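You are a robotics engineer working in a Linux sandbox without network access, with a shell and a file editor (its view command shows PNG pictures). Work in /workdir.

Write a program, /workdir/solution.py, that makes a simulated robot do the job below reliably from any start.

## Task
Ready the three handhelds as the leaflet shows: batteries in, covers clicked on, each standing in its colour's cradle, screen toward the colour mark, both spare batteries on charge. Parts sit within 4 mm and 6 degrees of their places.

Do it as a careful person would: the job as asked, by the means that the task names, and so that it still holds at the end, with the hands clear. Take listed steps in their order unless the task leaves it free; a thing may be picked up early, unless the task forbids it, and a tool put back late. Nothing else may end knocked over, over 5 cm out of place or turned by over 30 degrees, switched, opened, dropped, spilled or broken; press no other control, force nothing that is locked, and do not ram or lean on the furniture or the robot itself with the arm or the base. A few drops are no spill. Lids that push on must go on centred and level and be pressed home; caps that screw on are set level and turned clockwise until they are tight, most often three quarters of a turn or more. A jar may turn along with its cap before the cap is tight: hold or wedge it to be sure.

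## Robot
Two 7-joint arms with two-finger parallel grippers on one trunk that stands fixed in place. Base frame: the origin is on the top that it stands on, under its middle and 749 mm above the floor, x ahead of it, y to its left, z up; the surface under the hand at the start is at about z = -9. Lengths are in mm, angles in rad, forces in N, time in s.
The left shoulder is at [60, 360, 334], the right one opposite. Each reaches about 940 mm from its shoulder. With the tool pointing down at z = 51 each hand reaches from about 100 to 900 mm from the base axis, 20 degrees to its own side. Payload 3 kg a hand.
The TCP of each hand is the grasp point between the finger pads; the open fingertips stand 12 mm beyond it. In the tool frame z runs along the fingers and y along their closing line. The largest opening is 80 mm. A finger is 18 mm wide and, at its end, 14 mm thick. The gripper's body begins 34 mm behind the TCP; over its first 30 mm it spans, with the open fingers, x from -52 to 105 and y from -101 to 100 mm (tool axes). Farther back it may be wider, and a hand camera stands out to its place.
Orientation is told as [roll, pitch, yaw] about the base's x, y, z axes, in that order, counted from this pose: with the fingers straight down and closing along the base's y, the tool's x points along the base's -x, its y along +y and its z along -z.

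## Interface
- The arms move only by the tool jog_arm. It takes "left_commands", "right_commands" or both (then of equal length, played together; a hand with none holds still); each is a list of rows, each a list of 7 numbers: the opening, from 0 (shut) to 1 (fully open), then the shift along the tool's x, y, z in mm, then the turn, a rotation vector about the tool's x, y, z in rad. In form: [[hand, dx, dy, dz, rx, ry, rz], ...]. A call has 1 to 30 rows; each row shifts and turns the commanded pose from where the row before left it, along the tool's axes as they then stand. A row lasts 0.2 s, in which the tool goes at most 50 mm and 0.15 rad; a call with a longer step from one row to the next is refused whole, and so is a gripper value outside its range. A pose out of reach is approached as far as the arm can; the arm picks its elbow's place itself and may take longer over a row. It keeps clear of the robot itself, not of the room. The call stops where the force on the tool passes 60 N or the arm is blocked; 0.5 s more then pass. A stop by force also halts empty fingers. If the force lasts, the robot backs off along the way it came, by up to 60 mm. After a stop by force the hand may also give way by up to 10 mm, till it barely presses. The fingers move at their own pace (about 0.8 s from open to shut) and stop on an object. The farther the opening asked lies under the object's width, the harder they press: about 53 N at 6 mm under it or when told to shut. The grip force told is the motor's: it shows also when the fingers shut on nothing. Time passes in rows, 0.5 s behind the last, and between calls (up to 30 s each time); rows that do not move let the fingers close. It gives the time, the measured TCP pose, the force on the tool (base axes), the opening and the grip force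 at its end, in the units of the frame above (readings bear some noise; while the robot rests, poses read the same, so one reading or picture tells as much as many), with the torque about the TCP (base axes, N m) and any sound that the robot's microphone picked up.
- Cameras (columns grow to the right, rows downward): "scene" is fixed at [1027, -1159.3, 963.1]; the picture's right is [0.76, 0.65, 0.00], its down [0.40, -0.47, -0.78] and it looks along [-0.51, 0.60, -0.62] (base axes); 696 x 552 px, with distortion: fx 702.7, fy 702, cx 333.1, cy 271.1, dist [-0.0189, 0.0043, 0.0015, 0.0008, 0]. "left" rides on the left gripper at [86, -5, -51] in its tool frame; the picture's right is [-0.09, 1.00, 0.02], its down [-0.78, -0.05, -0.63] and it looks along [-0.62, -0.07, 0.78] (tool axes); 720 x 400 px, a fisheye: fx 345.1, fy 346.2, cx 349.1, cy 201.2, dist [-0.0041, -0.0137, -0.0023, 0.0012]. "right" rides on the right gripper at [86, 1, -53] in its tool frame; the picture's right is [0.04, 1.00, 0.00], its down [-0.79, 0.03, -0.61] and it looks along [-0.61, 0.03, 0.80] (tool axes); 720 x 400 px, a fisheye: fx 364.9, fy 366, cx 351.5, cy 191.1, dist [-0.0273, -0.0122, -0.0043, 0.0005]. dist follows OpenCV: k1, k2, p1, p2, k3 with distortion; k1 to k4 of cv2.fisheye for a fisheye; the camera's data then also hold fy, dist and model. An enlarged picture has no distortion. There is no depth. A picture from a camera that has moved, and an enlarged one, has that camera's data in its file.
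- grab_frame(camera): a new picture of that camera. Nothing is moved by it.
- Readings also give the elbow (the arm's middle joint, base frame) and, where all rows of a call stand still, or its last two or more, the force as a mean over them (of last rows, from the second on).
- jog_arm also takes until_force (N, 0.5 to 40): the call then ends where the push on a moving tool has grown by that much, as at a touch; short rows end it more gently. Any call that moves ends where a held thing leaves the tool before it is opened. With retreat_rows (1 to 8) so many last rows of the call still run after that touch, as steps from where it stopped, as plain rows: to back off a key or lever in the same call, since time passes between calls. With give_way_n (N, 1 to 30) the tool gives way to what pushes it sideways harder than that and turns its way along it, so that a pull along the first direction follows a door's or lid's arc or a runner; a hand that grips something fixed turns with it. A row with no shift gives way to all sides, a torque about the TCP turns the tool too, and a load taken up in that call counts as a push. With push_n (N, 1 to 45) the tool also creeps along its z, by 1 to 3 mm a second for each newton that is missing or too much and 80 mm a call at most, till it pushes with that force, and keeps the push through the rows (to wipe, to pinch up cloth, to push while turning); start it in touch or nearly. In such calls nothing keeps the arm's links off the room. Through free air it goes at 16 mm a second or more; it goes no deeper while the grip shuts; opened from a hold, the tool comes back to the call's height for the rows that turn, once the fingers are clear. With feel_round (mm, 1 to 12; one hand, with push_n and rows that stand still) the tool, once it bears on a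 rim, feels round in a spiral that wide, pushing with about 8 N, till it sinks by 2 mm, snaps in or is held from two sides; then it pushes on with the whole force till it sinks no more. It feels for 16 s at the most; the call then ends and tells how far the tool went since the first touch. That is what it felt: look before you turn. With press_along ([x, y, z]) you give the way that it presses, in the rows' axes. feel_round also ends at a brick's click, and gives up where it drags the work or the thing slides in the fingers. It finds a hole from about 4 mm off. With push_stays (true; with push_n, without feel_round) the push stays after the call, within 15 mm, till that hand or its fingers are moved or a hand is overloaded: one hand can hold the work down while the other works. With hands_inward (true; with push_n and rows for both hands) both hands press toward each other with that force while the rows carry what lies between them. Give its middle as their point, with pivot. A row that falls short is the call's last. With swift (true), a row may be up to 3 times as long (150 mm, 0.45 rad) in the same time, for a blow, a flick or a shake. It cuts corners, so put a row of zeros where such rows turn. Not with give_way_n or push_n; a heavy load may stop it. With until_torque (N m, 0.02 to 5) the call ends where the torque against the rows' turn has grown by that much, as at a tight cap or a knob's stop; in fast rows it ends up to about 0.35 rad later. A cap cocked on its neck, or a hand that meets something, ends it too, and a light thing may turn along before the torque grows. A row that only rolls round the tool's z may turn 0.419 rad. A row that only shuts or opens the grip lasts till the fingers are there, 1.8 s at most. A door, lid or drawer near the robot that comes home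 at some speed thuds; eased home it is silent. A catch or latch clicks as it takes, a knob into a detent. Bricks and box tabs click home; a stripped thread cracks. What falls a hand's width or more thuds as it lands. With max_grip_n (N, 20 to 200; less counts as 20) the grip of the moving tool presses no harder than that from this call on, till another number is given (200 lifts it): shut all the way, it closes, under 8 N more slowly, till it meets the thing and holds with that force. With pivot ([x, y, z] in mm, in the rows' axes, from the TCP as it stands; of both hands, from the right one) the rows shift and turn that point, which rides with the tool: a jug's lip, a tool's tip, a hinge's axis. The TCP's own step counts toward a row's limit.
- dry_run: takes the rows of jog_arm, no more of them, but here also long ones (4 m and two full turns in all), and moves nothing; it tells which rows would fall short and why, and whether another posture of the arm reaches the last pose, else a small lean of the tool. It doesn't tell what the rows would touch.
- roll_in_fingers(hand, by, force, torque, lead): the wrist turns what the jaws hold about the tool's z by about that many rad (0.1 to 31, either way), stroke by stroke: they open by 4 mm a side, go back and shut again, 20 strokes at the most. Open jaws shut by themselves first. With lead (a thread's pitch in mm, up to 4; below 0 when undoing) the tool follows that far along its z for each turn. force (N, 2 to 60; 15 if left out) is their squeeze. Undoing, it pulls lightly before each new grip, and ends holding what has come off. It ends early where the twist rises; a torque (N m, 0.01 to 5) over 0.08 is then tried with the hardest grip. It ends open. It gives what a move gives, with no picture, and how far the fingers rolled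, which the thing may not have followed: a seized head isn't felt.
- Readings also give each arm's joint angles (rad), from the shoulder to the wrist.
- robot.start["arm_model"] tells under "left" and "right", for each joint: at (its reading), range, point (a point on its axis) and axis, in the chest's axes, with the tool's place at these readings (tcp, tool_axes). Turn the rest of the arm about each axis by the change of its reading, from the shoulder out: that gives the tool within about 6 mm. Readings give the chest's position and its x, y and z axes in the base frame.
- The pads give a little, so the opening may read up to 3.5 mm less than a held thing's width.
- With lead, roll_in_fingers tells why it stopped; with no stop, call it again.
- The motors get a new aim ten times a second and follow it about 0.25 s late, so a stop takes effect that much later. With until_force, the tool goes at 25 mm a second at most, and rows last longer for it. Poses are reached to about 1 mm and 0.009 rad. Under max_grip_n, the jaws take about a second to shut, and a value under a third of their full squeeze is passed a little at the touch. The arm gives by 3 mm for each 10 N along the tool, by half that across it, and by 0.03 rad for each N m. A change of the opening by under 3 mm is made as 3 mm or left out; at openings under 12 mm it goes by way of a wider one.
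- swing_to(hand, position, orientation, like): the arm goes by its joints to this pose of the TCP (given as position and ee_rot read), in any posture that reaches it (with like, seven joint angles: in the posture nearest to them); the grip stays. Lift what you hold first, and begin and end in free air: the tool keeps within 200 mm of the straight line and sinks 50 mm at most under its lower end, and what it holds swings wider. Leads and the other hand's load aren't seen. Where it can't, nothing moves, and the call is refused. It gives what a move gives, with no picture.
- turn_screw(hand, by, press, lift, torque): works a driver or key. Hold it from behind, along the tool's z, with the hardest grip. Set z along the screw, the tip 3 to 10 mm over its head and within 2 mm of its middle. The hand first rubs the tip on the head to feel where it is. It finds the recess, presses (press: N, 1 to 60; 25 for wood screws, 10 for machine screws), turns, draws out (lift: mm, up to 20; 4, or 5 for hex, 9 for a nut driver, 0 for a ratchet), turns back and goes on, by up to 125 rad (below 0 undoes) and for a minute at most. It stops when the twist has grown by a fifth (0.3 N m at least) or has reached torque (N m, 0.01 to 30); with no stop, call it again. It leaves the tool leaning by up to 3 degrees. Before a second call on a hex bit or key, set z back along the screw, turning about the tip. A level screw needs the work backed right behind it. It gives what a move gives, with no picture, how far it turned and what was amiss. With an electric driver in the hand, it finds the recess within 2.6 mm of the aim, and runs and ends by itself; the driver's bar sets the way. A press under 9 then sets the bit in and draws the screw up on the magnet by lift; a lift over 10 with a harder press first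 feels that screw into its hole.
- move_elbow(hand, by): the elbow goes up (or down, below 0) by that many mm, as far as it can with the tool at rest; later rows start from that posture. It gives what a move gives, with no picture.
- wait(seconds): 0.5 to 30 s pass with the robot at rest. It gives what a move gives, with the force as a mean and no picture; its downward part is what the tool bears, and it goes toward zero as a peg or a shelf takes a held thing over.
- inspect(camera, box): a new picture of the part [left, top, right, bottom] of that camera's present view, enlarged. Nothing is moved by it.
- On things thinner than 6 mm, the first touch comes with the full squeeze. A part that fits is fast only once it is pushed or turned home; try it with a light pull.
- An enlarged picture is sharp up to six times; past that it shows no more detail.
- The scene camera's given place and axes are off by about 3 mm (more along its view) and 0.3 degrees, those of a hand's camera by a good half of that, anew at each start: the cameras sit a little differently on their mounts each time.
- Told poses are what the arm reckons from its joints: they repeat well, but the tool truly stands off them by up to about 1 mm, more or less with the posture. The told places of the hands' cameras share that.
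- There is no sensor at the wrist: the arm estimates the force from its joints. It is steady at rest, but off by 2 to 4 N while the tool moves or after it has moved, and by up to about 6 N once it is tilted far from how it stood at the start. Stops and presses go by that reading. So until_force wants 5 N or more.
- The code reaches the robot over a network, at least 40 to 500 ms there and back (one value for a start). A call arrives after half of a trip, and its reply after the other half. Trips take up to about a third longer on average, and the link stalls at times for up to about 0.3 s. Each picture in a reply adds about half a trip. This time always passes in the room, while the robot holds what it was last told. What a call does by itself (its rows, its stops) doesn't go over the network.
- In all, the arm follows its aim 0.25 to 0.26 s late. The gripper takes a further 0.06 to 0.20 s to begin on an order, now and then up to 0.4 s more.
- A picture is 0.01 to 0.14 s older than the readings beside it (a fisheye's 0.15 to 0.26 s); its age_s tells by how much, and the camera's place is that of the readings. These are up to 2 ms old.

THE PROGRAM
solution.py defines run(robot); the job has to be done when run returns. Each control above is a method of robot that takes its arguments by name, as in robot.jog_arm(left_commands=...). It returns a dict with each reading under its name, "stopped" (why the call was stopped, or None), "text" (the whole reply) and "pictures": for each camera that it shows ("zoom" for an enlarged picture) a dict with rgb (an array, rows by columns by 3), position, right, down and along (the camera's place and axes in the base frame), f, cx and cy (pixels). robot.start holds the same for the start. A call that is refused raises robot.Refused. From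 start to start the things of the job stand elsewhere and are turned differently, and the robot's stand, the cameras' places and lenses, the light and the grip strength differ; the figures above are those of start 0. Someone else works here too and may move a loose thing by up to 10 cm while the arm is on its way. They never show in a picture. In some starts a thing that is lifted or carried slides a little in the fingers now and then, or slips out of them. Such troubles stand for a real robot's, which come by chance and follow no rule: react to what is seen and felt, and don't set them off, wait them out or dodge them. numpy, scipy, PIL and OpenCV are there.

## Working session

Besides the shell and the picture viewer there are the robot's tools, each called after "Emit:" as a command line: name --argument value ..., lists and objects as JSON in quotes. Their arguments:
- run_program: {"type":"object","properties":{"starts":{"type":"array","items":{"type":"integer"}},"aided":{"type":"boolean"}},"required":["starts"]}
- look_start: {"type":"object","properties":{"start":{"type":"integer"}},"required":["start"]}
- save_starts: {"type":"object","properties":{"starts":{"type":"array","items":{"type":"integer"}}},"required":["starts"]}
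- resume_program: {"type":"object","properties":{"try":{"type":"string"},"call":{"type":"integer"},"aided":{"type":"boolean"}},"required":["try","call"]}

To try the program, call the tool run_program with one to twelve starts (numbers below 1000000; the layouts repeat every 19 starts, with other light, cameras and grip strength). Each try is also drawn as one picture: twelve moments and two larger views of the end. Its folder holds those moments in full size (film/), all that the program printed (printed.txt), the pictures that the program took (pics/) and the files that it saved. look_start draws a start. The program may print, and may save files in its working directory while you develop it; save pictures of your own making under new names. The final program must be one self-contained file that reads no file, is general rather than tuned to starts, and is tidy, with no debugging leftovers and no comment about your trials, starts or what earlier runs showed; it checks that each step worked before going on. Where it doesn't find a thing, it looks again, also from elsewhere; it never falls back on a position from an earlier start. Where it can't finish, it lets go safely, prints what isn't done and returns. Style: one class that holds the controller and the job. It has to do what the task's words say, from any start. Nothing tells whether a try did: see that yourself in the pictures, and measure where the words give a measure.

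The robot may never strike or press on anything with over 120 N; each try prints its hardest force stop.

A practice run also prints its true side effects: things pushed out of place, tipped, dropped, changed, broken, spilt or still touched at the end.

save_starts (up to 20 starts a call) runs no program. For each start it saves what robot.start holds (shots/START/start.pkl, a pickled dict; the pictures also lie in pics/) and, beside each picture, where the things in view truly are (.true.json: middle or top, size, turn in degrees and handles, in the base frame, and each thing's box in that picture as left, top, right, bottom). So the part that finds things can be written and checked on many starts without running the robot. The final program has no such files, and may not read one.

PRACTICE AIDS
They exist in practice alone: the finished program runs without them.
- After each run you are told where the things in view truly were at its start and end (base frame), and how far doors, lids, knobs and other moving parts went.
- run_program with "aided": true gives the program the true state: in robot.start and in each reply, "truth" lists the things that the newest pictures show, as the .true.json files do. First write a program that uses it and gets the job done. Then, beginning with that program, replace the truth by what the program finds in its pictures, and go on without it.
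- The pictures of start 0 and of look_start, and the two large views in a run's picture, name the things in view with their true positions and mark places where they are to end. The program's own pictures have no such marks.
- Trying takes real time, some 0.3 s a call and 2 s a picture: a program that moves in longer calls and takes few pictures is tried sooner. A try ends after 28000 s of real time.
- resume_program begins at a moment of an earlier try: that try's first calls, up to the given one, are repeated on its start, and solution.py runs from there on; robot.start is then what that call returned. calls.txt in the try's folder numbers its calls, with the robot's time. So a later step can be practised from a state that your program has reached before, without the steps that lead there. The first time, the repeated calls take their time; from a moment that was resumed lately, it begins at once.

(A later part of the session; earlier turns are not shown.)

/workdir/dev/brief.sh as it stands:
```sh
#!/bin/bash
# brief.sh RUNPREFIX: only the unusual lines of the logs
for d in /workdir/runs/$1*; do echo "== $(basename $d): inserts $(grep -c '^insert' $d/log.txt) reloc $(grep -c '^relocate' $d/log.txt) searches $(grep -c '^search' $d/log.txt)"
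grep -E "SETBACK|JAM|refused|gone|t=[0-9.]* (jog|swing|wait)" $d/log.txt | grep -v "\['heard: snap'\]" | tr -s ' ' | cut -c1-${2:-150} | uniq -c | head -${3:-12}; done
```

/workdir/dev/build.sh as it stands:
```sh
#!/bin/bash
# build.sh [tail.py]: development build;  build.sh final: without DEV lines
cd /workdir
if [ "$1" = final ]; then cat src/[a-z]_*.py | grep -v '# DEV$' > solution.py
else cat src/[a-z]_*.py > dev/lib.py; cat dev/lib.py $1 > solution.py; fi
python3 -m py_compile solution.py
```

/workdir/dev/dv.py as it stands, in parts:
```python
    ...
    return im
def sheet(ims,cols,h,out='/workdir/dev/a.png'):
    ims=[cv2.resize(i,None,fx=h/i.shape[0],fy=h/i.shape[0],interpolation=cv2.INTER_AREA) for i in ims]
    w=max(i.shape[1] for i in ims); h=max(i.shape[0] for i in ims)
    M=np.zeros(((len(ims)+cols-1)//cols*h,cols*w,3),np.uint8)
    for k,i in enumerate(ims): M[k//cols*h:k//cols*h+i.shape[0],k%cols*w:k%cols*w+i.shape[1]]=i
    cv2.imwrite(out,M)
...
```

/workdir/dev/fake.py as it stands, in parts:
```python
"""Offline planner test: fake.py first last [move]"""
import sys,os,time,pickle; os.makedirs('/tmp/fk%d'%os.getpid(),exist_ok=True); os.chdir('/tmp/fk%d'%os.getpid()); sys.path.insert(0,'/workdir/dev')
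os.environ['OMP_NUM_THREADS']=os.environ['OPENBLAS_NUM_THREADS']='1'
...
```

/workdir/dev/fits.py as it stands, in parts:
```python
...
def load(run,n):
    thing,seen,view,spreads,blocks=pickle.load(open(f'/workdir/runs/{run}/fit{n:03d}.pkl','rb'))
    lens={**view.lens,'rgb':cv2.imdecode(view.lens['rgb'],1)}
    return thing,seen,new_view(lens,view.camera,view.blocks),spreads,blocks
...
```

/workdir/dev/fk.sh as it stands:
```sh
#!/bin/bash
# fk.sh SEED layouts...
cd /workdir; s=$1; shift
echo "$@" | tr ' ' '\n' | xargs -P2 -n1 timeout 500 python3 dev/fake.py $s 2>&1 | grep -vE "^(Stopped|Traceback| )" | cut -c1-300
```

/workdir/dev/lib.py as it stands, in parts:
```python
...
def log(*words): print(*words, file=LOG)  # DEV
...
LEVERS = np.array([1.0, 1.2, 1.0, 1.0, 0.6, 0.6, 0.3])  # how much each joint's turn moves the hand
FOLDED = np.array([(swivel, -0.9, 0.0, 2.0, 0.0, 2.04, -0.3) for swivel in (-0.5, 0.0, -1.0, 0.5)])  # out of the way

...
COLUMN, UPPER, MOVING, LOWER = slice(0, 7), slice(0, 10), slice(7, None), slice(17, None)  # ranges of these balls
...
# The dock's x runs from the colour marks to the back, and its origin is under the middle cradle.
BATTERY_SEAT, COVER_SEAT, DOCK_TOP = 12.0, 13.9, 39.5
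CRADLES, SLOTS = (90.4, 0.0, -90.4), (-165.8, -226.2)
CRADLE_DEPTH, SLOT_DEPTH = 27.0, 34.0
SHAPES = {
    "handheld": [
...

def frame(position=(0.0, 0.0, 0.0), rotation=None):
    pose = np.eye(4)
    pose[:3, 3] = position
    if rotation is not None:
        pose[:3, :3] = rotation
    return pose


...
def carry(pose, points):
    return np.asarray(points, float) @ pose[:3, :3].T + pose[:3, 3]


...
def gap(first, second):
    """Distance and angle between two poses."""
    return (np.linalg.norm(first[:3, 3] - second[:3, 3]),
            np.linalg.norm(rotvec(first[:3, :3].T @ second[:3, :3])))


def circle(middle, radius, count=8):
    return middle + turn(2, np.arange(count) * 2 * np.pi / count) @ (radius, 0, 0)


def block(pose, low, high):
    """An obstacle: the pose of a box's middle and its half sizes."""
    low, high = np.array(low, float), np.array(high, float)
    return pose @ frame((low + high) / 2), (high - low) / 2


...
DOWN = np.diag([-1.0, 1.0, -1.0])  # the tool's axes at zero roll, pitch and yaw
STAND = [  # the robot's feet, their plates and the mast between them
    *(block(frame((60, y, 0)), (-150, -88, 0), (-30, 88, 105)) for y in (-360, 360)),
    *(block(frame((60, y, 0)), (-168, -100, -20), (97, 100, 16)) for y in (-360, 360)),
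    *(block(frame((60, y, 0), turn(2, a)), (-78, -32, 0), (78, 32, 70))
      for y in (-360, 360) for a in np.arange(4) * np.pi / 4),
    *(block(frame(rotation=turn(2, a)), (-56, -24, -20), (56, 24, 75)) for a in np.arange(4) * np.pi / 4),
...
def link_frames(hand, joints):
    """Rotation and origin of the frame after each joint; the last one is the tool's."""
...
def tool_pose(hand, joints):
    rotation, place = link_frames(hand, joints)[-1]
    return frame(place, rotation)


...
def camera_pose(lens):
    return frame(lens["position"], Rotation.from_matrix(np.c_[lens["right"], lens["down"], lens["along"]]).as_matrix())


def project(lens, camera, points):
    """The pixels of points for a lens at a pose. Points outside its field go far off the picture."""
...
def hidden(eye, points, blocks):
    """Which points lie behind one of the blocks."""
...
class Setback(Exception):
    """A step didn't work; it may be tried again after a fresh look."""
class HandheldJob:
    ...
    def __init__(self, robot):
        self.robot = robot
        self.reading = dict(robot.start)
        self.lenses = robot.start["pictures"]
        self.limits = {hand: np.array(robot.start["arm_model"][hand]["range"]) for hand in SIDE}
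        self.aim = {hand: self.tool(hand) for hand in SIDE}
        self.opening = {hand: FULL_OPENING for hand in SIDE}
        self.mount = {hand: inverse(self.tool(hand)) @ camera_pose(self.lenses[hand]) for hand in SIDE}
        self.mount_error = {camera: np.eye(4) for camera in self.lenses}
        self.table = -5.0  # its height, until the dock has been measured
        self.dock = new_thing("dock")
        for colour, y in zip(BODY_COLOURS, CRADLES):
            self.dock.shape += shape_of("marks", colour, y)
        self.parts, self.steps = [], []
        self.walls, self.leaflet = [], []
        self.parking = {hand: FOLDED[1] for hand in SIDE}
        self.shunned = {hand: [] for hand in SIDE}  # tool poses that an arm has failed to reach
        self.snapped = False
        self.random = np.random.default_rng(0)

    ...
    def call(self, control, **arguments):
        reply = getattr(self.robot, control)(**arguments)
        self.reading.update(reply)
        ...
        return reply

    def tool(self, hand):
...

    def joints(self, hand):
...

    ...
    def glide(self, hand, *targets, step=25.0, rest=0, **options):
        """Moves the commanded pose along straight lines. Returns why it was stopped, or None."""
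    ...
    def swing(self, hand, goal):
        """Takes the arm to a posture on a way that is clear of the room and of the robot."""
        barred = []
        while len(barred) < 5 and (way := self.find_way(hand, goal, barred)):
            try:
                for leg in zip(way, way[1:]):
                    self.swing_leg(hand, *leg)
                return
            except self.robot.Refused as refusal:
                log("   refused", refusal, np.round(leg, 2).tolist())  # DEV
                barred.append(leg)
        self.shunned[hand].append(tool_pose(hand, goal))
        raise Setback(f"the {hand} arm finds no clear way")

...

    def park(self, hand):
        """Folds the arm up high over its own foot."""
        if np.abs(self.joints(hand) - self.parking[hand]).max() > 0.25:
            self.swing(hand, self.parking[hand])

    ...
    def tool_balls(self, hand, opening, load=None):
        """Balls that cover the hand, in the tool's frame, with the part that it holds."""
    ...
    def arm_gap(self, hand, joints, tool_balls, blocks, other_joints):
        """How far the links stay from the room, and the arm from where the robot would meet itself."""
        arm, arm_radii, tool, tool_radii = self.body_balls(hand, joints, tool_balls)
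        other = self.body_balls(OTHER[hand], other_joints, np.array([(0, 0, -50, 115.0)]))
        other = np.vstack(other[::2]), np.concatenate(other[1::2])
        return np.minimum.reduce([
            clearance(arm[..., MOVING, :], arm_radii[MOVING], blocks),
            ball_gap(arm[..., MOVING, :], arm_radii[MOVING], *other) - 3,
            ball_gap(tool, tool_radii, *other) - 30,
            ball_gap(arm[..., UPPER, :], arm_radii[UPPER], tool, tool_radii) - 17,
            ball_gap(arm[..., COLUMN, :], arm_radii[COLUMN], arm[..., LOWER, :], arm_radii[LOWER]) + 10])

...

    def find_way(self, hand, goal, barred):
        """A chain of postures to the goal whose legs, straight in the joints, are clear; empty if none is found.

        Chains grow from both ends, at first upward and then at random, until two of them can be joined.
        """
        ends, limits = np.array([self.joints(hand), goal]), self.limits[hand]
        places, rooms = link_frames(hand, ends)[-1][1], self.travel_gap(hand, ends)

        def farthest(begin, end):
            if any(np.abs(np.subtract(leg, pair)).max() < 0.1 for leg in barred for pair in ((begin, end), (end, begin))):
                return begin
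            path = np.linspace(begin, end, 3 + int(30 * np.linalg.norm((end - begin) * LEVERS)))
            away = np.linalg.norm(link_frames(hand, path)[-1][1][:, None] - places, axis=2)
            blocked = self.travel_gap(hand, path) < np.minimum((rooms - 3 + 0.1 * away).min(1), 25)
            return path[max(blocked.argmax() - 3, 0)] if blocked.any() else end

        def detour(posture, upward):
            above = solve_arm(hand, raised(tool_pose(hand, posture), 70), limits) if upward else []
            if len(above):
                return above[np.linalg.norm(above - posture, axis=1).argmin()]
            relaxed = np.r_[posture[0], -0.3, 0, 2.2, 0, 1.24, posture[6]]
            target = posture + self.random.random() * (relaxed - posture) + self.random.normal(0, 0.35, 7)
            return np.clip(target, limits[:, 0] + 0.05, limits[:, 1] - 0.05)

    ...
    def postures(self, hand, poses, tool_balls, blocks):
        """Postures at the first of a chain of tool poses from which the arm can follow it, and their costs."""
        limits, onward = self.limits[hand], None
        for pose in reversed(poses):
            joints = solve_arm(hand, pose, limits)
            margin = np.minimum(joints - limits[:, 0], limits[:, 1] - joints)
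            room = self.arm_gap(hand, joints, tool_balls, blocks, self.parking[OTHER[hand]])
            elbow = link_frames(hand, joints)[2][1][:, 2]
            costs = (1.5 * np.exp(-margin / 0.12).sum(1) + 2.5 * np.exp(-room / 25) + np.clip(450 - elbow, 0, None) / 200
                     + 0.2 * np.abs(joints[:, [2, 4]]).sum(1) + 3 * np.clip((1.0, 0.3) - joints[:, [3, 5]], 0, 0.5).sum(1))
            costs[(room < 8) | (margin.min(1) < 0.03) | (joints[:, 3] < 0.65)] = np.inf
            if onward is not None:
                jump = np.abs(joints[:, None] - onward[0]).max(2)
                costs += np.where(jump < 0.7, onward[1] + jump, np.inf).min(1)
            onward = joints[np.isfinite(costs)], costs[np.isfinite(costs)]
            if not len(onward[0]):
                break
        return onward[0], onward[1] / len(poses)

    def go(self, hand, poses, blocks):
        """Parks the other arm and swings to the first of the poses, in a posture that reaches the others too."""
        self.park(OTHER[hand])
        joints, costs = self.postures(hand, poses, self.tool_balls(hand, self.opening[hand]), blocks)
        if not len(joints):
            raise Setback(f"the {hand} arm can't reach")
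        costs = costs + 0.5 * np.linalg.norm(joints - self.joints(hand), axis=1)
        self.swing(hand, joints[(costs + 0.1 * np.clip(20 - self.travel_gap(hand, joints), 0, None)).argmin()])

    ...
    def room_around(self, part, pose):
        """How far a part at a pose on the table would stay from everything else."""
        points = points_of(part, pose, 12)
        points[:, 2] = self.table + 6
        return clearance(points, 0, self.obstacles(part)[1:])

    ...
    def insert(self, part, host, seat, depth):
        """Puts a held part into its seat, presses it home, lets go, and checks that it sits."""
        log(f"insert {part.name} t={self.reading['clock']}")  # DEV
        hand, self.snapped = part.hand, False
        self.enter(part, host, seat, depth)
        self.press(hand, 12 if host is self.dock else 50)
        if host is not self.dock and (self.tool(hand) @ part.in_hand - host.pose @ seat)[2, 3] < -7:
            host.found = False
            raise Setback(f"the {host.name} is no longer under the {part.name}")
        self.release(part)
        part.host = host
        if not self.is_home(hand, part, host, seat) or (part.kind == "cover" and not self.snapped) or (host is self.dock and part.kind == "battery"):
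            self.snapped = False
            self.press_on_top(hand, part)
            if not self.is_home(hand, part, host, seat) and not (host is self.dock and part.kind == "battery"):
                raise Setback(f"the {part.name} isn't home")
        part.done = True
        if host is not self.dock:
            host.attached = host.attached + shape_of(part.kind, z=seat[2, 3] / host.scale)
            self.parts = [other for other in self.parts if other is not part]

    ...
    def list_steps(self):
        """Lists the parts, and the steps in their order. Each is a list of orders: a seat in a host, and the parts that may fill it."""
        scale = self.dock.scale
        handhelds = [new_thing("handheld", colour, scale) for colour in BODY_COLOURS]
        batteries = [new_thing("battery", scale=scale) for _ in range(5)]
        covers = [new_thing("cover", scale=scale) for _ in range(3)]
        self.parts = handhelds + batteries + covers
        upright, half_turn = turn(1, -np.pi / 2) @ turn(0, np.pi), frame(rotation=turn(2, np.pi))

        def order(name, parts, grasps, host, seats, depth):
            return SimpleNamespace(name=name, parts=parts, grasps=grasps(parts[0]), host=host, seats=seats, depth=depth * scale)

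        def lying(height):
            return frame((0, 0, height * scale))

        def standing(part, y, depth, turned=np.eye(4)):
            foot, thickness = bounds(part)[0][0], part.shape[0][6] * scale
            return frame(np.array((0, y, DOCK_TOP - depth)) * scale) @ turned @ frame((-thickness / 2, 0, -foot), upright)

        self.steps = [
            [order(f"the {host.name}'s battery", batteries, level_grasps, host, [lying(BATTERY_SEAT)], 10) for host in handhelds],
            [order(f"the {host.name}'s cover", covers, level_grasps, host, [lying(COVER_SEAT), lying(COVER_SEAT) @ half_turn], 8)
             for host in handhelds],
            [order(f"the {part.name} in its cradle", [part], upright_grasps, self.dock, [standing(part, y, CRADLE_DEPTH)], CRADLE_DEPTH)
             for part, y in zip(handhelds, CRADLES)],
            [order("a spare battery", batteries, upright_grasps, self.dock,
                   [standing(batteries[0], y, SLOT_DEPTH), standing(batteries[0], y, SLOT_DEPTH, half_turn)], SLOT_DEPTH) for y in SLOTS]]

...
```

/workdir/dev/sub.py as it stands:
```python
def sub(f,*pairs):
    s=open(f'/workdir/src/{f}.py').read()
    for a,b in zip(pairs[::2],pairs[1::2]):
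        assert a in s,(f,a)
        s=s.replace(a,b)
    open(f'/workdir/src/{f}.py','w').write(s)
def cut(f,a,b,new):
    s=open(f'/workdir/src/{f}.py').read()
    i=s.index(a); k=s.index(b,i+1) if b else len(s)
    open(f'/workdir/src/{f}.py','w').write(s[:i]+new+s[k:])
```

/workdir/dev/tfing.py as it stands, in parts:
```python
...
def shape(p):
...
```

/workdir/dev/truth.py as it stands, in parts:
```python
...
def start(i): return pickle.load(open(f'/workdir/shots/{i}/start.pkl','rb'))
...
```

Emit:
run_program --starts '[9]'

```text
start 9: the program ran to its end; ended at 264 s after 140 calls; force stops 0; side effects: none; picture: runs/019_start9/film.png
truly, at the start (base frame, mm): red handheld middle [232.0, 133.0, 13.0], turned 45.0 degrees; battery middle [302.0, -199.0, 6.0], turned -161.0 degrees; yellow handheld middle [231.0, 4.0, 13.0], turned -98.0 degrees; battery middle [443.0, -413.0, 6.0], turned -28.0 degrees; blue handheld middle [206.0, -103.0, 13.0], turned 94.0 degrees; battery middle [211.0, -186.0, 6.0], turned -16.0 degrees; battery middle [473.0, 286.0, 6.0], turned -51.0 degrees; battery middle [298.0, -298.0, 6.0], turned 47.0 degrees; battery cover middle [229.0, 324.0, 7.0], turned -33.0 degrees; battery cover middle [254.0, 411.0, 7.0], turned -19.0 degrees; battery cover middle [305.0, -411.0, 7.0], turned 160.0 degrees; leaflet middle [663.0, -32.0, 137.0], turned -93.0 degrees
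truly, at the end (base frame, mm): red handheld middle [232.0, 133.0, 13.0], turned 45.0 degrees; battery middle [302.0, -199.0, 6.0], turned -161.0 degrees; yellow handheld middle [231.0, 4.0, 13.0], turned -98.0 degrees; battery middle [443.0, -413.0, 6.0], turned -28.0 degrees; blue handheld middle [206.0, -103.0, 13.0], turned 94.0 degrees; battery middle [211.0, -186.0, 6.0], turned -16.0 degrees; battery middle [473.0, 286.0, 6.0], turned -51.0 degrees; battery middle [298.0, -298.0, 6.0], turned 47.0 degrees; battery cover middle [229.0, 324.0, 7.0], turned -33.0 degrees; battery cover middle [254.0, 411.0, 7.0], turned -19.0 degrees; battery cover middle [305.0, -411.0, 7.0], turned 160.0 degrees; leaflet middle [663.0, -32.0, 137.0], turned -93.0 degrees
left -0.9 2.0 ['NO', 'NO', 'NO', 'NO', 'NO']
left -0.9 2.1 ['ok0.04/ok0.02', 'ok0.03/ok0.02', 'ok0.02/ok0.01', 'ok0.01/ok0.00', 'ok0.01/ok0.00']
left -0.9 2.3 ['ok0.02/ok0.04', 'ok0.02/ok0.01', 'ok0.01/ok0.01', 'ok0.01/ok0.01', 'ok0.01/ok0.02']
left -0.6 2.0 ['ok0.02/ok0.01', 'ok0.00/ok0.01', 'ok0.01/ok0.01', 'ok0.01/ok0.00', 'ok0.01/ok0.01']
left -0.6 1.7 ['ok0.02/ok0.04', 'ok0.03/ok0.00', 'ok0.01/ok0.02', 'ok0.00/ok0.00', 'ok0.01/ok0.02']
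left -0.3 1.5 ['ok0.01/ok0.04', 'ok0.02/ok0.01', 'ok0.02/ok0.01', 'ok0.03/ok0.01', 'ok0.02/ok0.01']
right -0.9 2.0 ['NO', 'NO', 'NO', 'NO', 'NO']
right -0.9 2.1 ['ok0.04/ok0.01', 'ok0.02/ok0.01', 'ok0.02/ok0.02', 'ok0.00/ok0.00', 'ok0.01/ok0.01']
right -0.9 2.3 ['ok0.02/ok0.01', 'ok0.02/ok0.02', 'ok0.02/ok0.02', 'ok0.00/ok0.00', 'ok0.01/ok0.02']
right -0.6 2.0 ['ok0.02/ok0.02', 'ok0.01/ok0.02', 'ok0.01/ok0.02', 'ok0.00/ok0.01', 'ok0.01/ok0.01']
right -0.6 1.7 ['ok0.02/ok0.03', 'ok0.03/ok0.01', 'ok0.01/ok0.01', 'ok0.01/ok0.01', 'ok0.01/ok0.01']
right -0.3 1.5 ['ok0.01/ok0.01', 'ok0.01/ok0.01', 'ok0.02/ok0.01', 'ok0.03/ok0.01', 'ok0.02/ok0.01']
```

```bash
cd /workdir && cat > dev/where.py <<'E'
"""where.py RUN x y [half] [n]: crops of all pictures of a run that show a table point, with STAND drawn"""
import sys,os,glob,json; os.chdir('/tmp'); sys.path.insert(0,'/workdir/dev')
from lib import *
run=sys.argv[1]; P=np.array([float(sys.argv[2]),float(sys.argv[3]),0]); half=float(sys.argv[4]) if len(sys.argv)>4 else 120; n=int(sys.argv[5]) if len(sys.argv)>5 else 6
c=[]
for f in sorted(glob.glob(f'/workdir/{run}/pics/*.png')):
    p=json.load(open(f[:-4]+'.json')); p=p.get('camera',p) if isinstance(p.get('camera'),dict) else p
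    if 'position' not in p: continue
    cam=camera_pose(p); im=cv2.imread(f); q=project(p,cam,P)
    if (q>20).all() and (q<np.array(im.shape[1::-1])-20).all():
        r=p['f']*half/np.linalg.norm(cam[:3,3]-P)
        if not hidden(cam[:3,3],P[None]+(0,0,20),[block(frame((60,y,0)),(-60,-60,0),(60,60,400)) for y in(-360,360)])[0]: c.append((r,f,p,cam,im,q))
tiles=[]
for r,f,p,cam,im,q in sorted(c,key=lambda t:-t[0])[:n]:
    K=240/r; M=np.array([[K,0,240-K*q[0]],[0,K,240-K*q[1]]]); t=cv2.warpAffine(im,M,(480,480),flags=cv2.INTER_CUBIC)
    for pose,h in STAND[2:4]:
        e=np.vstack([np.linspace(a,b,30) for a,b in zip([(1,1,1),(1,-1,1),(-1,-1,1),(-1,1,1)],[(1,-1,1),(-1,-1,1),(-1,1,1),(1,1,1)])])
        for u in project(p,cam,carry(pose,e*h))*K+M[:,2]: cv2.circle(t,tuple(u.astype(int)),1,(0,255,0))
    cv2.putText(t,os.path.basename(f),(3,15),0,.5,(0,0,255)); tiles.append(t)
tiles+=[np.zeros((480,480,3),np.uint8)]*(-len(tiles)%3)
cv2.imwrite('/workdir/dev/a.png',np.vstack([np.hstack(tiles[i:i+3]) for i in range(0,len(tiles),3)]))
E
python3 dev/where.py runs/018_start6 129 472 150 6
```

```text
(no output)
```

View /workdir/dev/a.png

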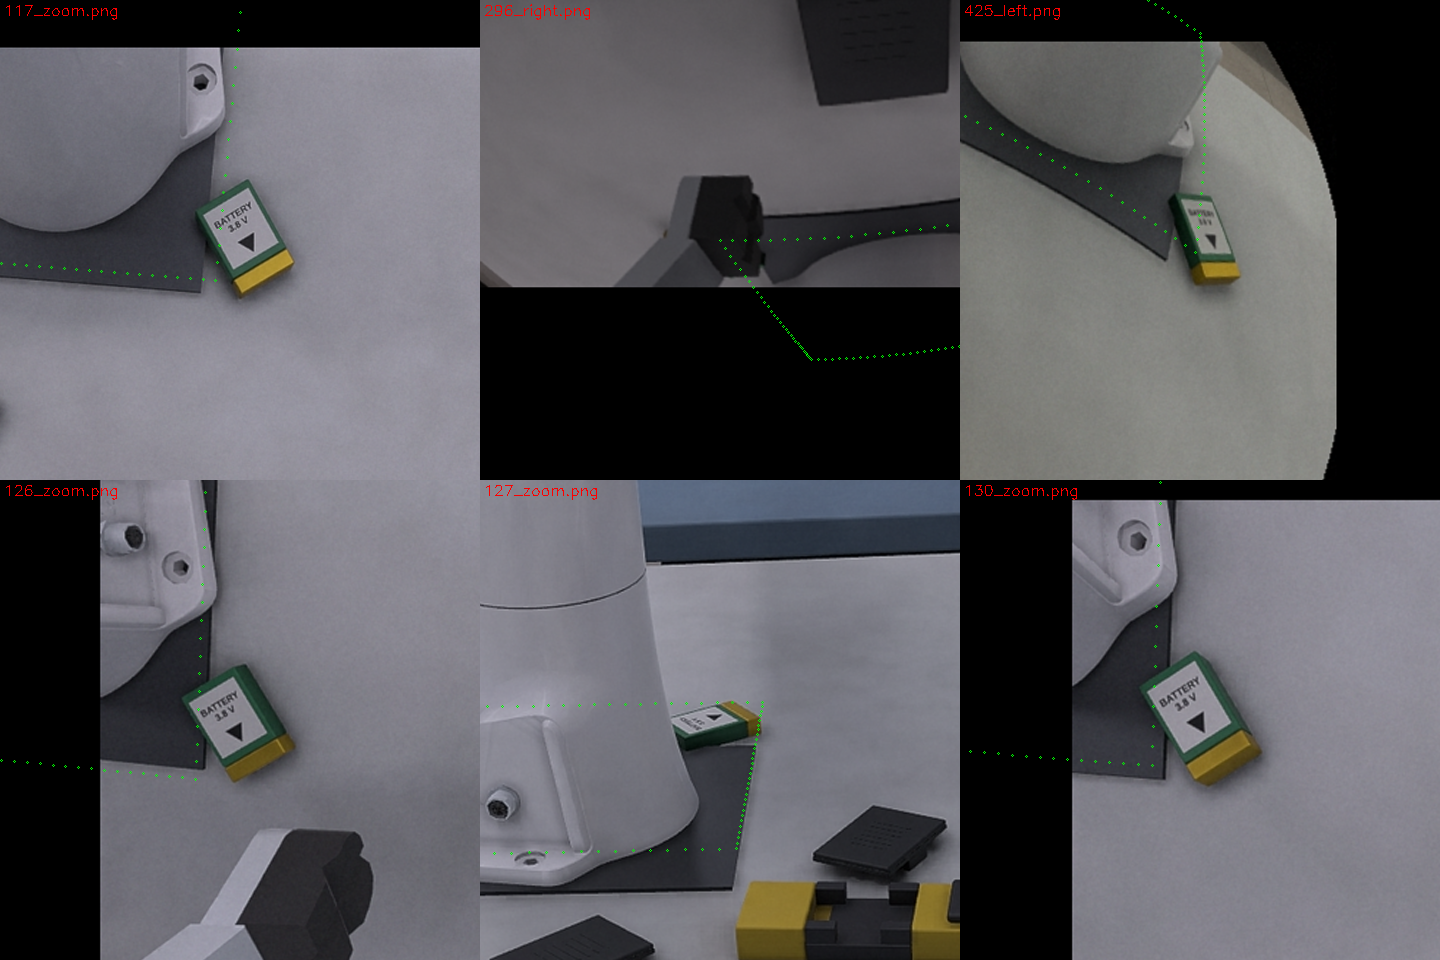

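```bash
cd /workdir
python3 - <<'E'
exec(open('dev/sub.py').read())
sub('b_robot_const','-0.9, 0.0, 2.0, 0.0, 2.04, -0.3','-0.9, 0.0, 2.15, 0.0, 1.89, -0.3')
sub('d_geom','(97, 100, 16)','(97, 100, 0)')
sub('c_shapes','CRADLE_DEPTH, SLOT_DEPTH = 27.0, 34.0\n','','BATTERY_SEAT, COVER_SEAT, DOCK_TOP = 12.0, 13.9, 39.5','BATTERY_SEAT, COVER_SEAT, DOCK_SEAT, DOCK_TOP = 12.0, 13.9, 12.5, 39.5')
sub('j_job','def standing(part, y, depth, turned','def standing(part, y, turned','DOCK_TOP - depth','DOCK_SEAT','y, CRADLE_DEPTH)], CRADLE_DEPTH)','y)], 27)','y, SLOT_DEPTH), standing(batteries[0], y, SLOT_DEPTH, half_turn)], SLOT_DEPTH)','y), standing(batteries[0], y, half_turn)], 27)')
sub('i_handle',' or (host is self.dock and part.kind == "battery")','',' and not (host is self.dock and part.kind == "battery")','')
sub('g_look','points[:, 2] = self.table + 6','points[:, 2] = self.table + 11')
sub('f_arm','''np.array(robot.start["arm_model"][hand]["range"]) for''','''np.add(robot.start["arm_model"][hand]["range"], (0.07, -0.07)) for''',
'arm_radii[LOWER]) + 10])','arm_radii[LOWER]) - 27])','np.exp(-margin / 0.12)','np.exp(-0.5 - margin / 0.12)','(room < 8) | (margin.min(1) < 0.03) | ','(room < 8) | ',
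'def find_way(self, hand, goal, barred):','def find_way(self, hand, goal):',
'''            if any(np.abs(np.subtract(leg, pair)).max() < 0.1 for leg in barred for pair in ((begin, end), (end, begin))):
                return begin
''','','np.clip(target, limits[:, 0] + 0.05, limits[:, 1] - 0.05)','np.clip(target, *limits.T)')
cut('f_arm','''        barred = []''','''    def park(''','''        way = self.find_way(hand, goal)
        try:
            if not way:
                raise Setback(f"the {hand} arm finds no clear way")
            for leg in zip(way, way[1:]):
                self.swing_leg(hand, *leg)
        except Setback:
            if not way or not self.reading["stopped"]:
                self.shunned[hand].append(tool_pose(hand, goal))
            raise

    def swing_leg(self, hand, begin, end):
        """Goes straight in the joints, in halves if the tool would stray or the robot refuses, and by jogging at last."""
        rotations, places = link_frames(hand, np.linspace(begin, end, 13))[-1]
        straying = np.linalg.norm(places - np.linspace(places[0], places[-1], 13), axis=1).max()
        reply = None
        if straying < 150 and places[:, 2].min() > min(places[0, 2], places[-1, 2]) - 35:
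            orientation = Rotation.from_matrix(rotations[-1] @ DOWN).as_euler("xyz")
            with suppress(self.robot.Refused):
                reply = self.call("swing_to", hand=hand, position=places[-1].tolist(), orientation=orientation.tolist(),
                                  like=end.tolist())
            reply or log("   refused", hand, np.round([begin, end], 2).tolist())  # DEV
        if reply:
            stopped = reply["stopped"] or gap(tool_pose(hand, end), self.tool(hand))[0] > 8
            self.aim[hand] = self.tool(hand) if stopped else tool_pose(hand, end)
        elif np.abs(end - begin).max() > 0.4:
            self.swing_leg(hand, begin, (begin + end) / 2)
            self.swing_leg(hand, (begin + end) / 2, end)
            return
        else:
            stopped = self.glide(hand, *map(frame, places[4::4], rotations[4::4]))
        if np.abs(self.joints(hand) - end).max() > 0.3: log("   posture off", np.round(end, 2), np.round(self.joints(hand), 2))  # DEV
        if stopped:
            raise Setback(f"the {hand} arm was stopped on its way")

''')
E
dev/build.sh; dev/fk.sh 0 $(seq 0 18)
```

```text
0 25s left 0 maxpick 3.1 rblu rcov rred []
1 43s left 0 maxpick 2.6 rbat rcov SLIDEcov rred ryel rblu []
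3 31s left 0 maxpick 4.1 rred rblu rbat rbat []
2 49s left 0 maxpick 3.3 rred ryel rblu SB:no_clear_way []
5 32s left 0 maxpick 1.5 rred rblu rbat rbat []
4 36s left 0 maxpick 2.8 rcov rred ryel rblu rbat []
6 33s left 0 maxpick 2.9 rcov rcov ryel rblu rbat []
7 32s left 0 maxpick 1.2 rred ryel rblu rcov []
9 31s left 0 maxpick 3.1 rcov rcov rred rblu []
8 52s left 0 maxpick 1.8 rblu rred ryel []
10 32s left 0 maxpick 2.0 rbat rcov ryel rblu rbat rbat []
11 34s left 1 maxpick 1.6 ryel rcov rbat SLIDEbat SB:_can't_reach SLIDEbat SB:_can't_reach SLIDEbat SB:_can't_reach SLIDEbat SB:_can't_reach SLIDEbat SB:_can't_reach SLIDEbat SB:_can't_reach [('battery', [79.0, 480.0])]
12 32s left 0 maxpick 2.9 rred rcov ryel rblu []
13 33s left 0 maxpick 3.6 rblu rbat rcov rred SLIDEbat []
14 45s left 0 maxpick 3.9 rred rcov rcov ryel rblu rbat []
15 29s left 1 maxpick 2.5 rbat rcov rcov rbat SB:at_the_parts SB:at_the_parts SB:at_the_parts SB:at_the_parts SB:at_the_parts SB:at_the_parts []
17 37s left 0 maxpick 4.0 rcov rred rblu rbat rbat []
16 65s left 0 maxpick 3.2 rred SB:no_clear_way ryel rblu rbat rbat []
18 36s left 0 maxpick 3.4 rred rcov ryel rblu rbat []
```

```bash
cd /workdir && python3 - <<'E'
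exec(open('dev/sub.py').read())
sub('f_arm','self.postures(hand, poses, self.tool_balls(hand, self.opening[hand]), blocks)','self.postures(hand, poses, self.tool_balls(hand, 0), blocks)')
E
dev/build.sh; (nohup sh -c "dev/fk.sh 1 $(seq -s ' ' 19 37); dev/fk.sh 2 $(seq -s ' ' 0 18)" > /tmp/fk.txt 2>&1 &)
```

```text
(no output)
```

Emit:
run_program --starts '[4,11,14,1]'

```text
start 4: the program ran to its end; ended at 882 s after 457 calls; force stops 0; side effects: none; picture: runs/020_start4/film.png
truly, at the start (base frame, mm): red handheld middle [254.0, 194.0, 3.0], turned 74.0 degrees; battery middle [293.0, -124.0, -4.0], turned 178.0 degrees; yellow handheld middle [160.0, 57.0, 3.0], turned 85.0 degrees; battery middle [297.0, 74.0, -4.0], turned 173.0 degrees; blue handheld middle [265.0, 283.0, 3.0], turned -107.0 degrees; battery middle [251.0, -211.0, -4.0], turned -61.0 degrees; battery middle [506.0, -120.0, -4.0], turned 66.0 degrees; battery middle [87.0, -103.0, -4.0], turned 8.0 degrees; battery cover middle [354.0, 426.0, -3.0], turned 17.0 degrees; battery cover middle [208.0, 487.0, -3.0], turned -96.0 degrees; battery cover middle [249.0, 662.0, -3.0], turned -101.0 degrees; leaflet middle [597.0, 116.0, 113.0], turned -79.0 degrees
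truly, at the end (base frame, mm): red handheld middle [400.0, 313.0, 74.0], turned 92.0 degrees; yellow handheld middle [402.0, 230.0, 74.0], turned 92.0 degrees; blue handheld middle [404.0, 146.0, 74.0], turned 92.0 degrees; battery middle [404.0, 76.0, 27.0], turned -88.0 degrees; battery middle [406.0, 20.0, 27.0], turned -89.0 degrees; battery cover middle [411.0, 146.0, 63.0], turned 92.0 degrees

start 11: the program ran to its end; ended at 652 s after 392 calls; force stops 0; side effects: none; picture: runs/020_start11/film.png
truly, at the start (base frame, mm): red handheld middle [394.0, 584.0, 14.0], turned 171.0 degrees; battery middle [79.0, 480.0, 6.0], turned -121.0 degrees; yellow handheld middle [246.0, 307.0, 14.0], turned 172.0 degrees; battery middle [318.0, -124.0, 6.0], turned -86.0 degrees; blue handheld middle [179.0, 66.0, 14.0], turned 173.0 degrees; battery middle [338.0, 402.0, 6.0], turned -161.0 degrees; battery middle [300.0, 94.0, 6.0], turned -81.0 degrees; battery middle [532.0, -27.0, 6.0], turned 79.0 degrees; battery cover middle [358.0, -215.0, 7.0], turned -138.0 degrees; battery cover middle [246.0, 440.0, 7.0], turned -86.0 degrees; battery cover middle [348.0, -12.0, 7.0], turned 58.0 degrees; leaflet middle [650.0, 310.0, 135.0], turned -106.0 degrees
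truly, at the end (base frame, mm): red handheld middle [451.0, 398.0, 95.0], turned 87.0 degrees; battery middle [435.0, 125.0, 42.0], turned -93.0 degrees; yellow handheld middle [446.0, 301.0, 95.0], turned 87.0 degrees; blue handheld middle [441.0, 206.0, 95.0], turned 87.0 degrees; battery middle [432.0, 60.0, 42.0], turned -93.0 degrees; battery cover middle [458.0, 398.0, 83.0], turned 87.0 degrees; battery cover middle [449.0, 206.0, 83.0], turned -93.0 degrees; battery cover middle [454.0, 301.0, 83.0], turned -93.0 degrees

start 14: the program ran to its end; ended at 187 s after 128 calls; force stops 0; side effects: none; picture: runs/020_start14/film.png
truly, at the start (base frame, mm): red handheld middle [248.0, 383.0, 12.0], turned 99.0 degrees; battery middle [199.0, 490.0, 4.0], turned 119.0 degrees; yellow handheld middle [54.0, 143.0, 12.0], turned 121.0 degrees; battery middle [248.0, 83.0, 4.0], turned -42.0 degrees; blue handheld middle [244.0, 298.0, 12.0], turned -75.0 degrees; battery middle [106.0, -35.0, 4.0], turned -66.0 degrees; battery middle [212.0, -135.0, 4.0], turned 168.0 degrees; battery middle [286.0, -44.0, 4.0], turned -158.0 degrees; battery cover middle [397.0, -99.0, 5.0], turned -40.0 degrees; battery cover middle [364.0, 643.0, 5.0], turned 124.0 degrees; battery cover middle [79.0, 564.0, 5.0], turned 34.0 degrees; leaflet middle [559.0, 310.0, 141.0], turned -90.0 degrees
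truly, at the end (base frame, mm): red handheld middle [248.0, 383.0, 12.0], turned 99.0 degrees; battery middle [190.0, 683.0, 4.0], turned 150.0 degrees; yellow handheld middle [54.0, 142.0, 12.0], turned 121.0 degrees; battery middle [231.0, 295.0, 17.0], turned -75.0 degrees; blue handheld middle [242.0, 299.0, 12.0], turned -75.0 degrees; battery middle [106.0, -35.0, 4.0], turned -66.0 degrees; battery middle [212.0, -135.0, 4.0], turned 168.0 degrees; battery middle [65.0, 149.0, 17.0], turned 121.0 degrees; battery cover middle [397.0, -99.0, 5.0], turned -40.0 degrees; battery cover middle [364.0, 643.0, 5.0], turned 124.0 degrees; battery cover middle [79.0, 564.0, 5.0], turned 34.0 degrees
Stopped, as no hand gets at the parts. Not done: the red handheld's battery, the red handheld's cover, the yellow handheld's cover, the blue handheld's cover, the red handheld in its cradle, the yellow handheld in its cradle, the blue handheld in its cradle, a spare battery, a spare battery.

start 1: the program ran to its end; ended at 918 s after 633 calls; force stops 1, the hardest at 60 N; side effects: none; picture: runs/020_start1/film.png
truly, at the start (base frame, mm): red handheld middle [301.0, -186.0, 8.0], turned 89.0 degrees; battery middle [255.0, -102.0, -1.0], turned 44.0 degrees; yellow handheld middle [280.0, 11.0, 8.0], turned -74.0 degrees; battery middle [325.0, -399.0, -1.0], turned 36.0 degrees; blue handheld middle [248.0, -274.0, 8.0], turned 83.0 degrees; battery middle [437.0, -641.0, -1.0], turned 16.0 degrees; battery middle [454.0, -522.0, -1.0], turned 26.0 degrees; battery middle [403.0, 219.0, -1.0], turned 124.0 degrees; battery cover middle [132.0, 219.0, 0.0], turned 101.0 degrees; battery cover middle [112.0, 70.0, 0.0], turned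 59.0 degrees; battery cover middle [362.0, -522.0, 0.0], turned -166.0 degrees; leaflet middle [629.0, -261.0, 125.0], turned -79.0 degrees
truly, at the end (base frame, mm): 
Stopped, as the left arm was stopped on its way. Not done: the blue handheld's battery, the red handheld's cover, the yellow handheld's cover, the blue handheld's cover, the red handheld in its cradle, the yellow handheld in its cradle, the blue handheld in its cradle, a spare battery, a spare battery.
```

```bash
cd /workdir && dev/brief.sh 020 170 14; grep -v "left 0" /tmp/fk.txt; grep -A4 ^slide runs/020*/log.txt | cut -c1-140
```

```text
== 020_start1: inserts 9 reloc 8 searches 48
      1  t=228.5 jog_arm ['stops so far: 1, the hardest at 60 N', 'stopped in row 2 (left hand): the force on the tool passed its limit at 60 N (the readings are from after the s
      1  t=230.2 jog_arm ['stops so far: 1, the hardest at 60 N']
      1  t=231.3 jog_arm ['stops so far: 1, the hardest at 60 N']
      1  t=233.6 jog_arm ['stops so far: 1, the hardest at 60 N']
      1  t=235.3 jog_arm ['stops so far: 1, the hardest at 60 N']
      1  t=237.3 jog_arm ['stops so far: 1, the hardest at 60 N']
      1  t=238.2 jog_arm ['stops so far: 1, the hardest at 60 N']
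      1  t=240.7 jog_arm ['stops so far: 1, the hardest at 60 N']
      1  t=242.0 jog_arm ['stops so far: 1, the hardest at 60 N']
      1  t=243.7 jog_arm ['stops so far: 1, the hardest at 60 N']
      1 SETBACK the battery isn't home
      1  gone battery sup 0.19 cov 1.00
      1  t=247.8 swing_to ['stops so far: 1, the hardest at 60 N']
      1  t=250.1 swing_to ['stops so far: 1, the hardest at 60 N']
== 020_start11: inserts 11 reloc 4 searches 4
      1  refused left [[-0.55, 0.08, 0.21, 2.78, -1.71, 0.62, -0.46], [-0.06, 0.15, 0.0, 1.99, -0.08, 1.87, -3.23]]
      1  refused left [[-1.17, -0.12, 1.17, 2.25, -1.51, 0.23, -1.94], [-1.24, -0.44, 1.93, 1.87, -1.63, -0.33, -3.39]]
      1  refused left [[-1.2, -0.28, 1.55, 2.06, -1.57, -0.05, -2.66], [-1.24, -0.44, 1.93, 1.87, -1.63, -0.33, -3.39]]
== 020_start14: inserts 2 reloc 2 searches 6
      1  refused left [[-0.48, -0.9, -0.01, 2.15, -0.01, 1.89, -0.29], [-1.17, -0.79, 1.66, 2.93, 1.01, 1.55, -0.41]]
      1  refused left [[-0.82, -0.84, 0.83, 2.54, 0.5, 1.72, -0.35], [-1.17, -0.79, 1.66, 2.93, 1.01, 1.55, -0.41]]
      1  refused left [[-1.0, -0.81, 1.24, 2.73, 0.75, 1.63, -0.38], [-1.17, -0.79, 1.66, 2.93, 1.01, 1.55, -0.41]]
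      1  refused left [[-1.08, -0.8, 1.45, 2.83, 0.88, 1.59, -0.4], [-1.17, -0.79, 1.66, 2.93, 1.01, 1.55, -0.41]]
      1  t=141.8 jog_arm ["left hand out of reach, approached as far as the arm can: row 3 (row 3: the arm would meet the robot's body; short by 7.0 mm and 0.017 rad)"]
      1 SETBACK the left arm falls short
      6 SETBACK no hand gets at the parts
== 020_start4: inserts 12 reloc 6 searches 13
      1 SETBACK the yellow handheld doesn't lie as expected
      1  refused right [[1.28, 0.24, -0.81, 2.72, -2.52, -0.3, -0.61], [1.23, 0.05, -0.67, 2.63, -1.18, 0.5, -0.51]]
      1 SETBACK the cover or a part near it has been moved
      1  refused left [[0.34, 0.31, -1.14, 2.78, 0.9, 0.36, 1.3], [-0.89, -0.83, 1.27, 2.67, 1.6, 0.82, 1.77]]
      1  refused left [[-0.89, -0.83, 1.27, 2.67, 1.6, 0.82, 1.77], [-0.0, 0.27, 0.84, 2.63, 2.61, -0.39, 1.03]]
      1  refused left [[-0.45, -0.28, 1.06, 2.65, 2.1, 0.21, 1.4], [-0.0, 0.27, 0.84, 2.63, 2.61, -0.39, 1.03]]
      1  t=444.1 jog_arm ['stopped in row 6 (right hand): the held thing left the tool; the commanded pose is now the measured one']
      1 SETBACK the yellow handheld isn't in the fingers
      1  refused left [[0.65, 0.6, 0.15, 1.98, -1.93, 0.32, -0.96], [1.31, 0.13, -0.47, 2.65, -1.93, 0.63, -3.58]]
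      1  refused left [[0.25, 0.2, 0.8, 2.04, 0.47, 1.35, 0.87], [2.05, 0.46, -1.14, 2.51, -1.7, 0.32, -3.58]]
      1  refused left [[1.15, 0.33, -0.17, 2.27, -0.62, 0.84, -1.35], [2.05, 0.46, -1.14, 2.51, -1.7, 0.32, -3.58]]
34 39s left 1 maxpick 1.7 rcov SLIDEcov rcov rred ryel SB:at_the_parts SB:at_the_parts SB:at_the_parts SB:at_the_parts SB:at_the_parts SB:at_the_parts []
runs/020_start11/log.txt:slide battery left [ 81. 481.   6.] by [  0. 130.   0.] t=545.8
runs/020_start11/log.txt-  see battery d [-0.88 -1.23 -0.04] r [0. 0. 2.] sup 0.98 cov 1.00 [48]
runs/020_start11/log.txt-    lower [-0.21  0.3  -0.36] [ 2. -4. -2.]
runs/020_start11/log.txt-    pressing [-0.5 -0.3 14.7] [-0.6  0.4  0.2]
runs/020_start11/log.txt-    slid [-1.5  0.7  1.3] [ -0.  130.   -3.5]
```

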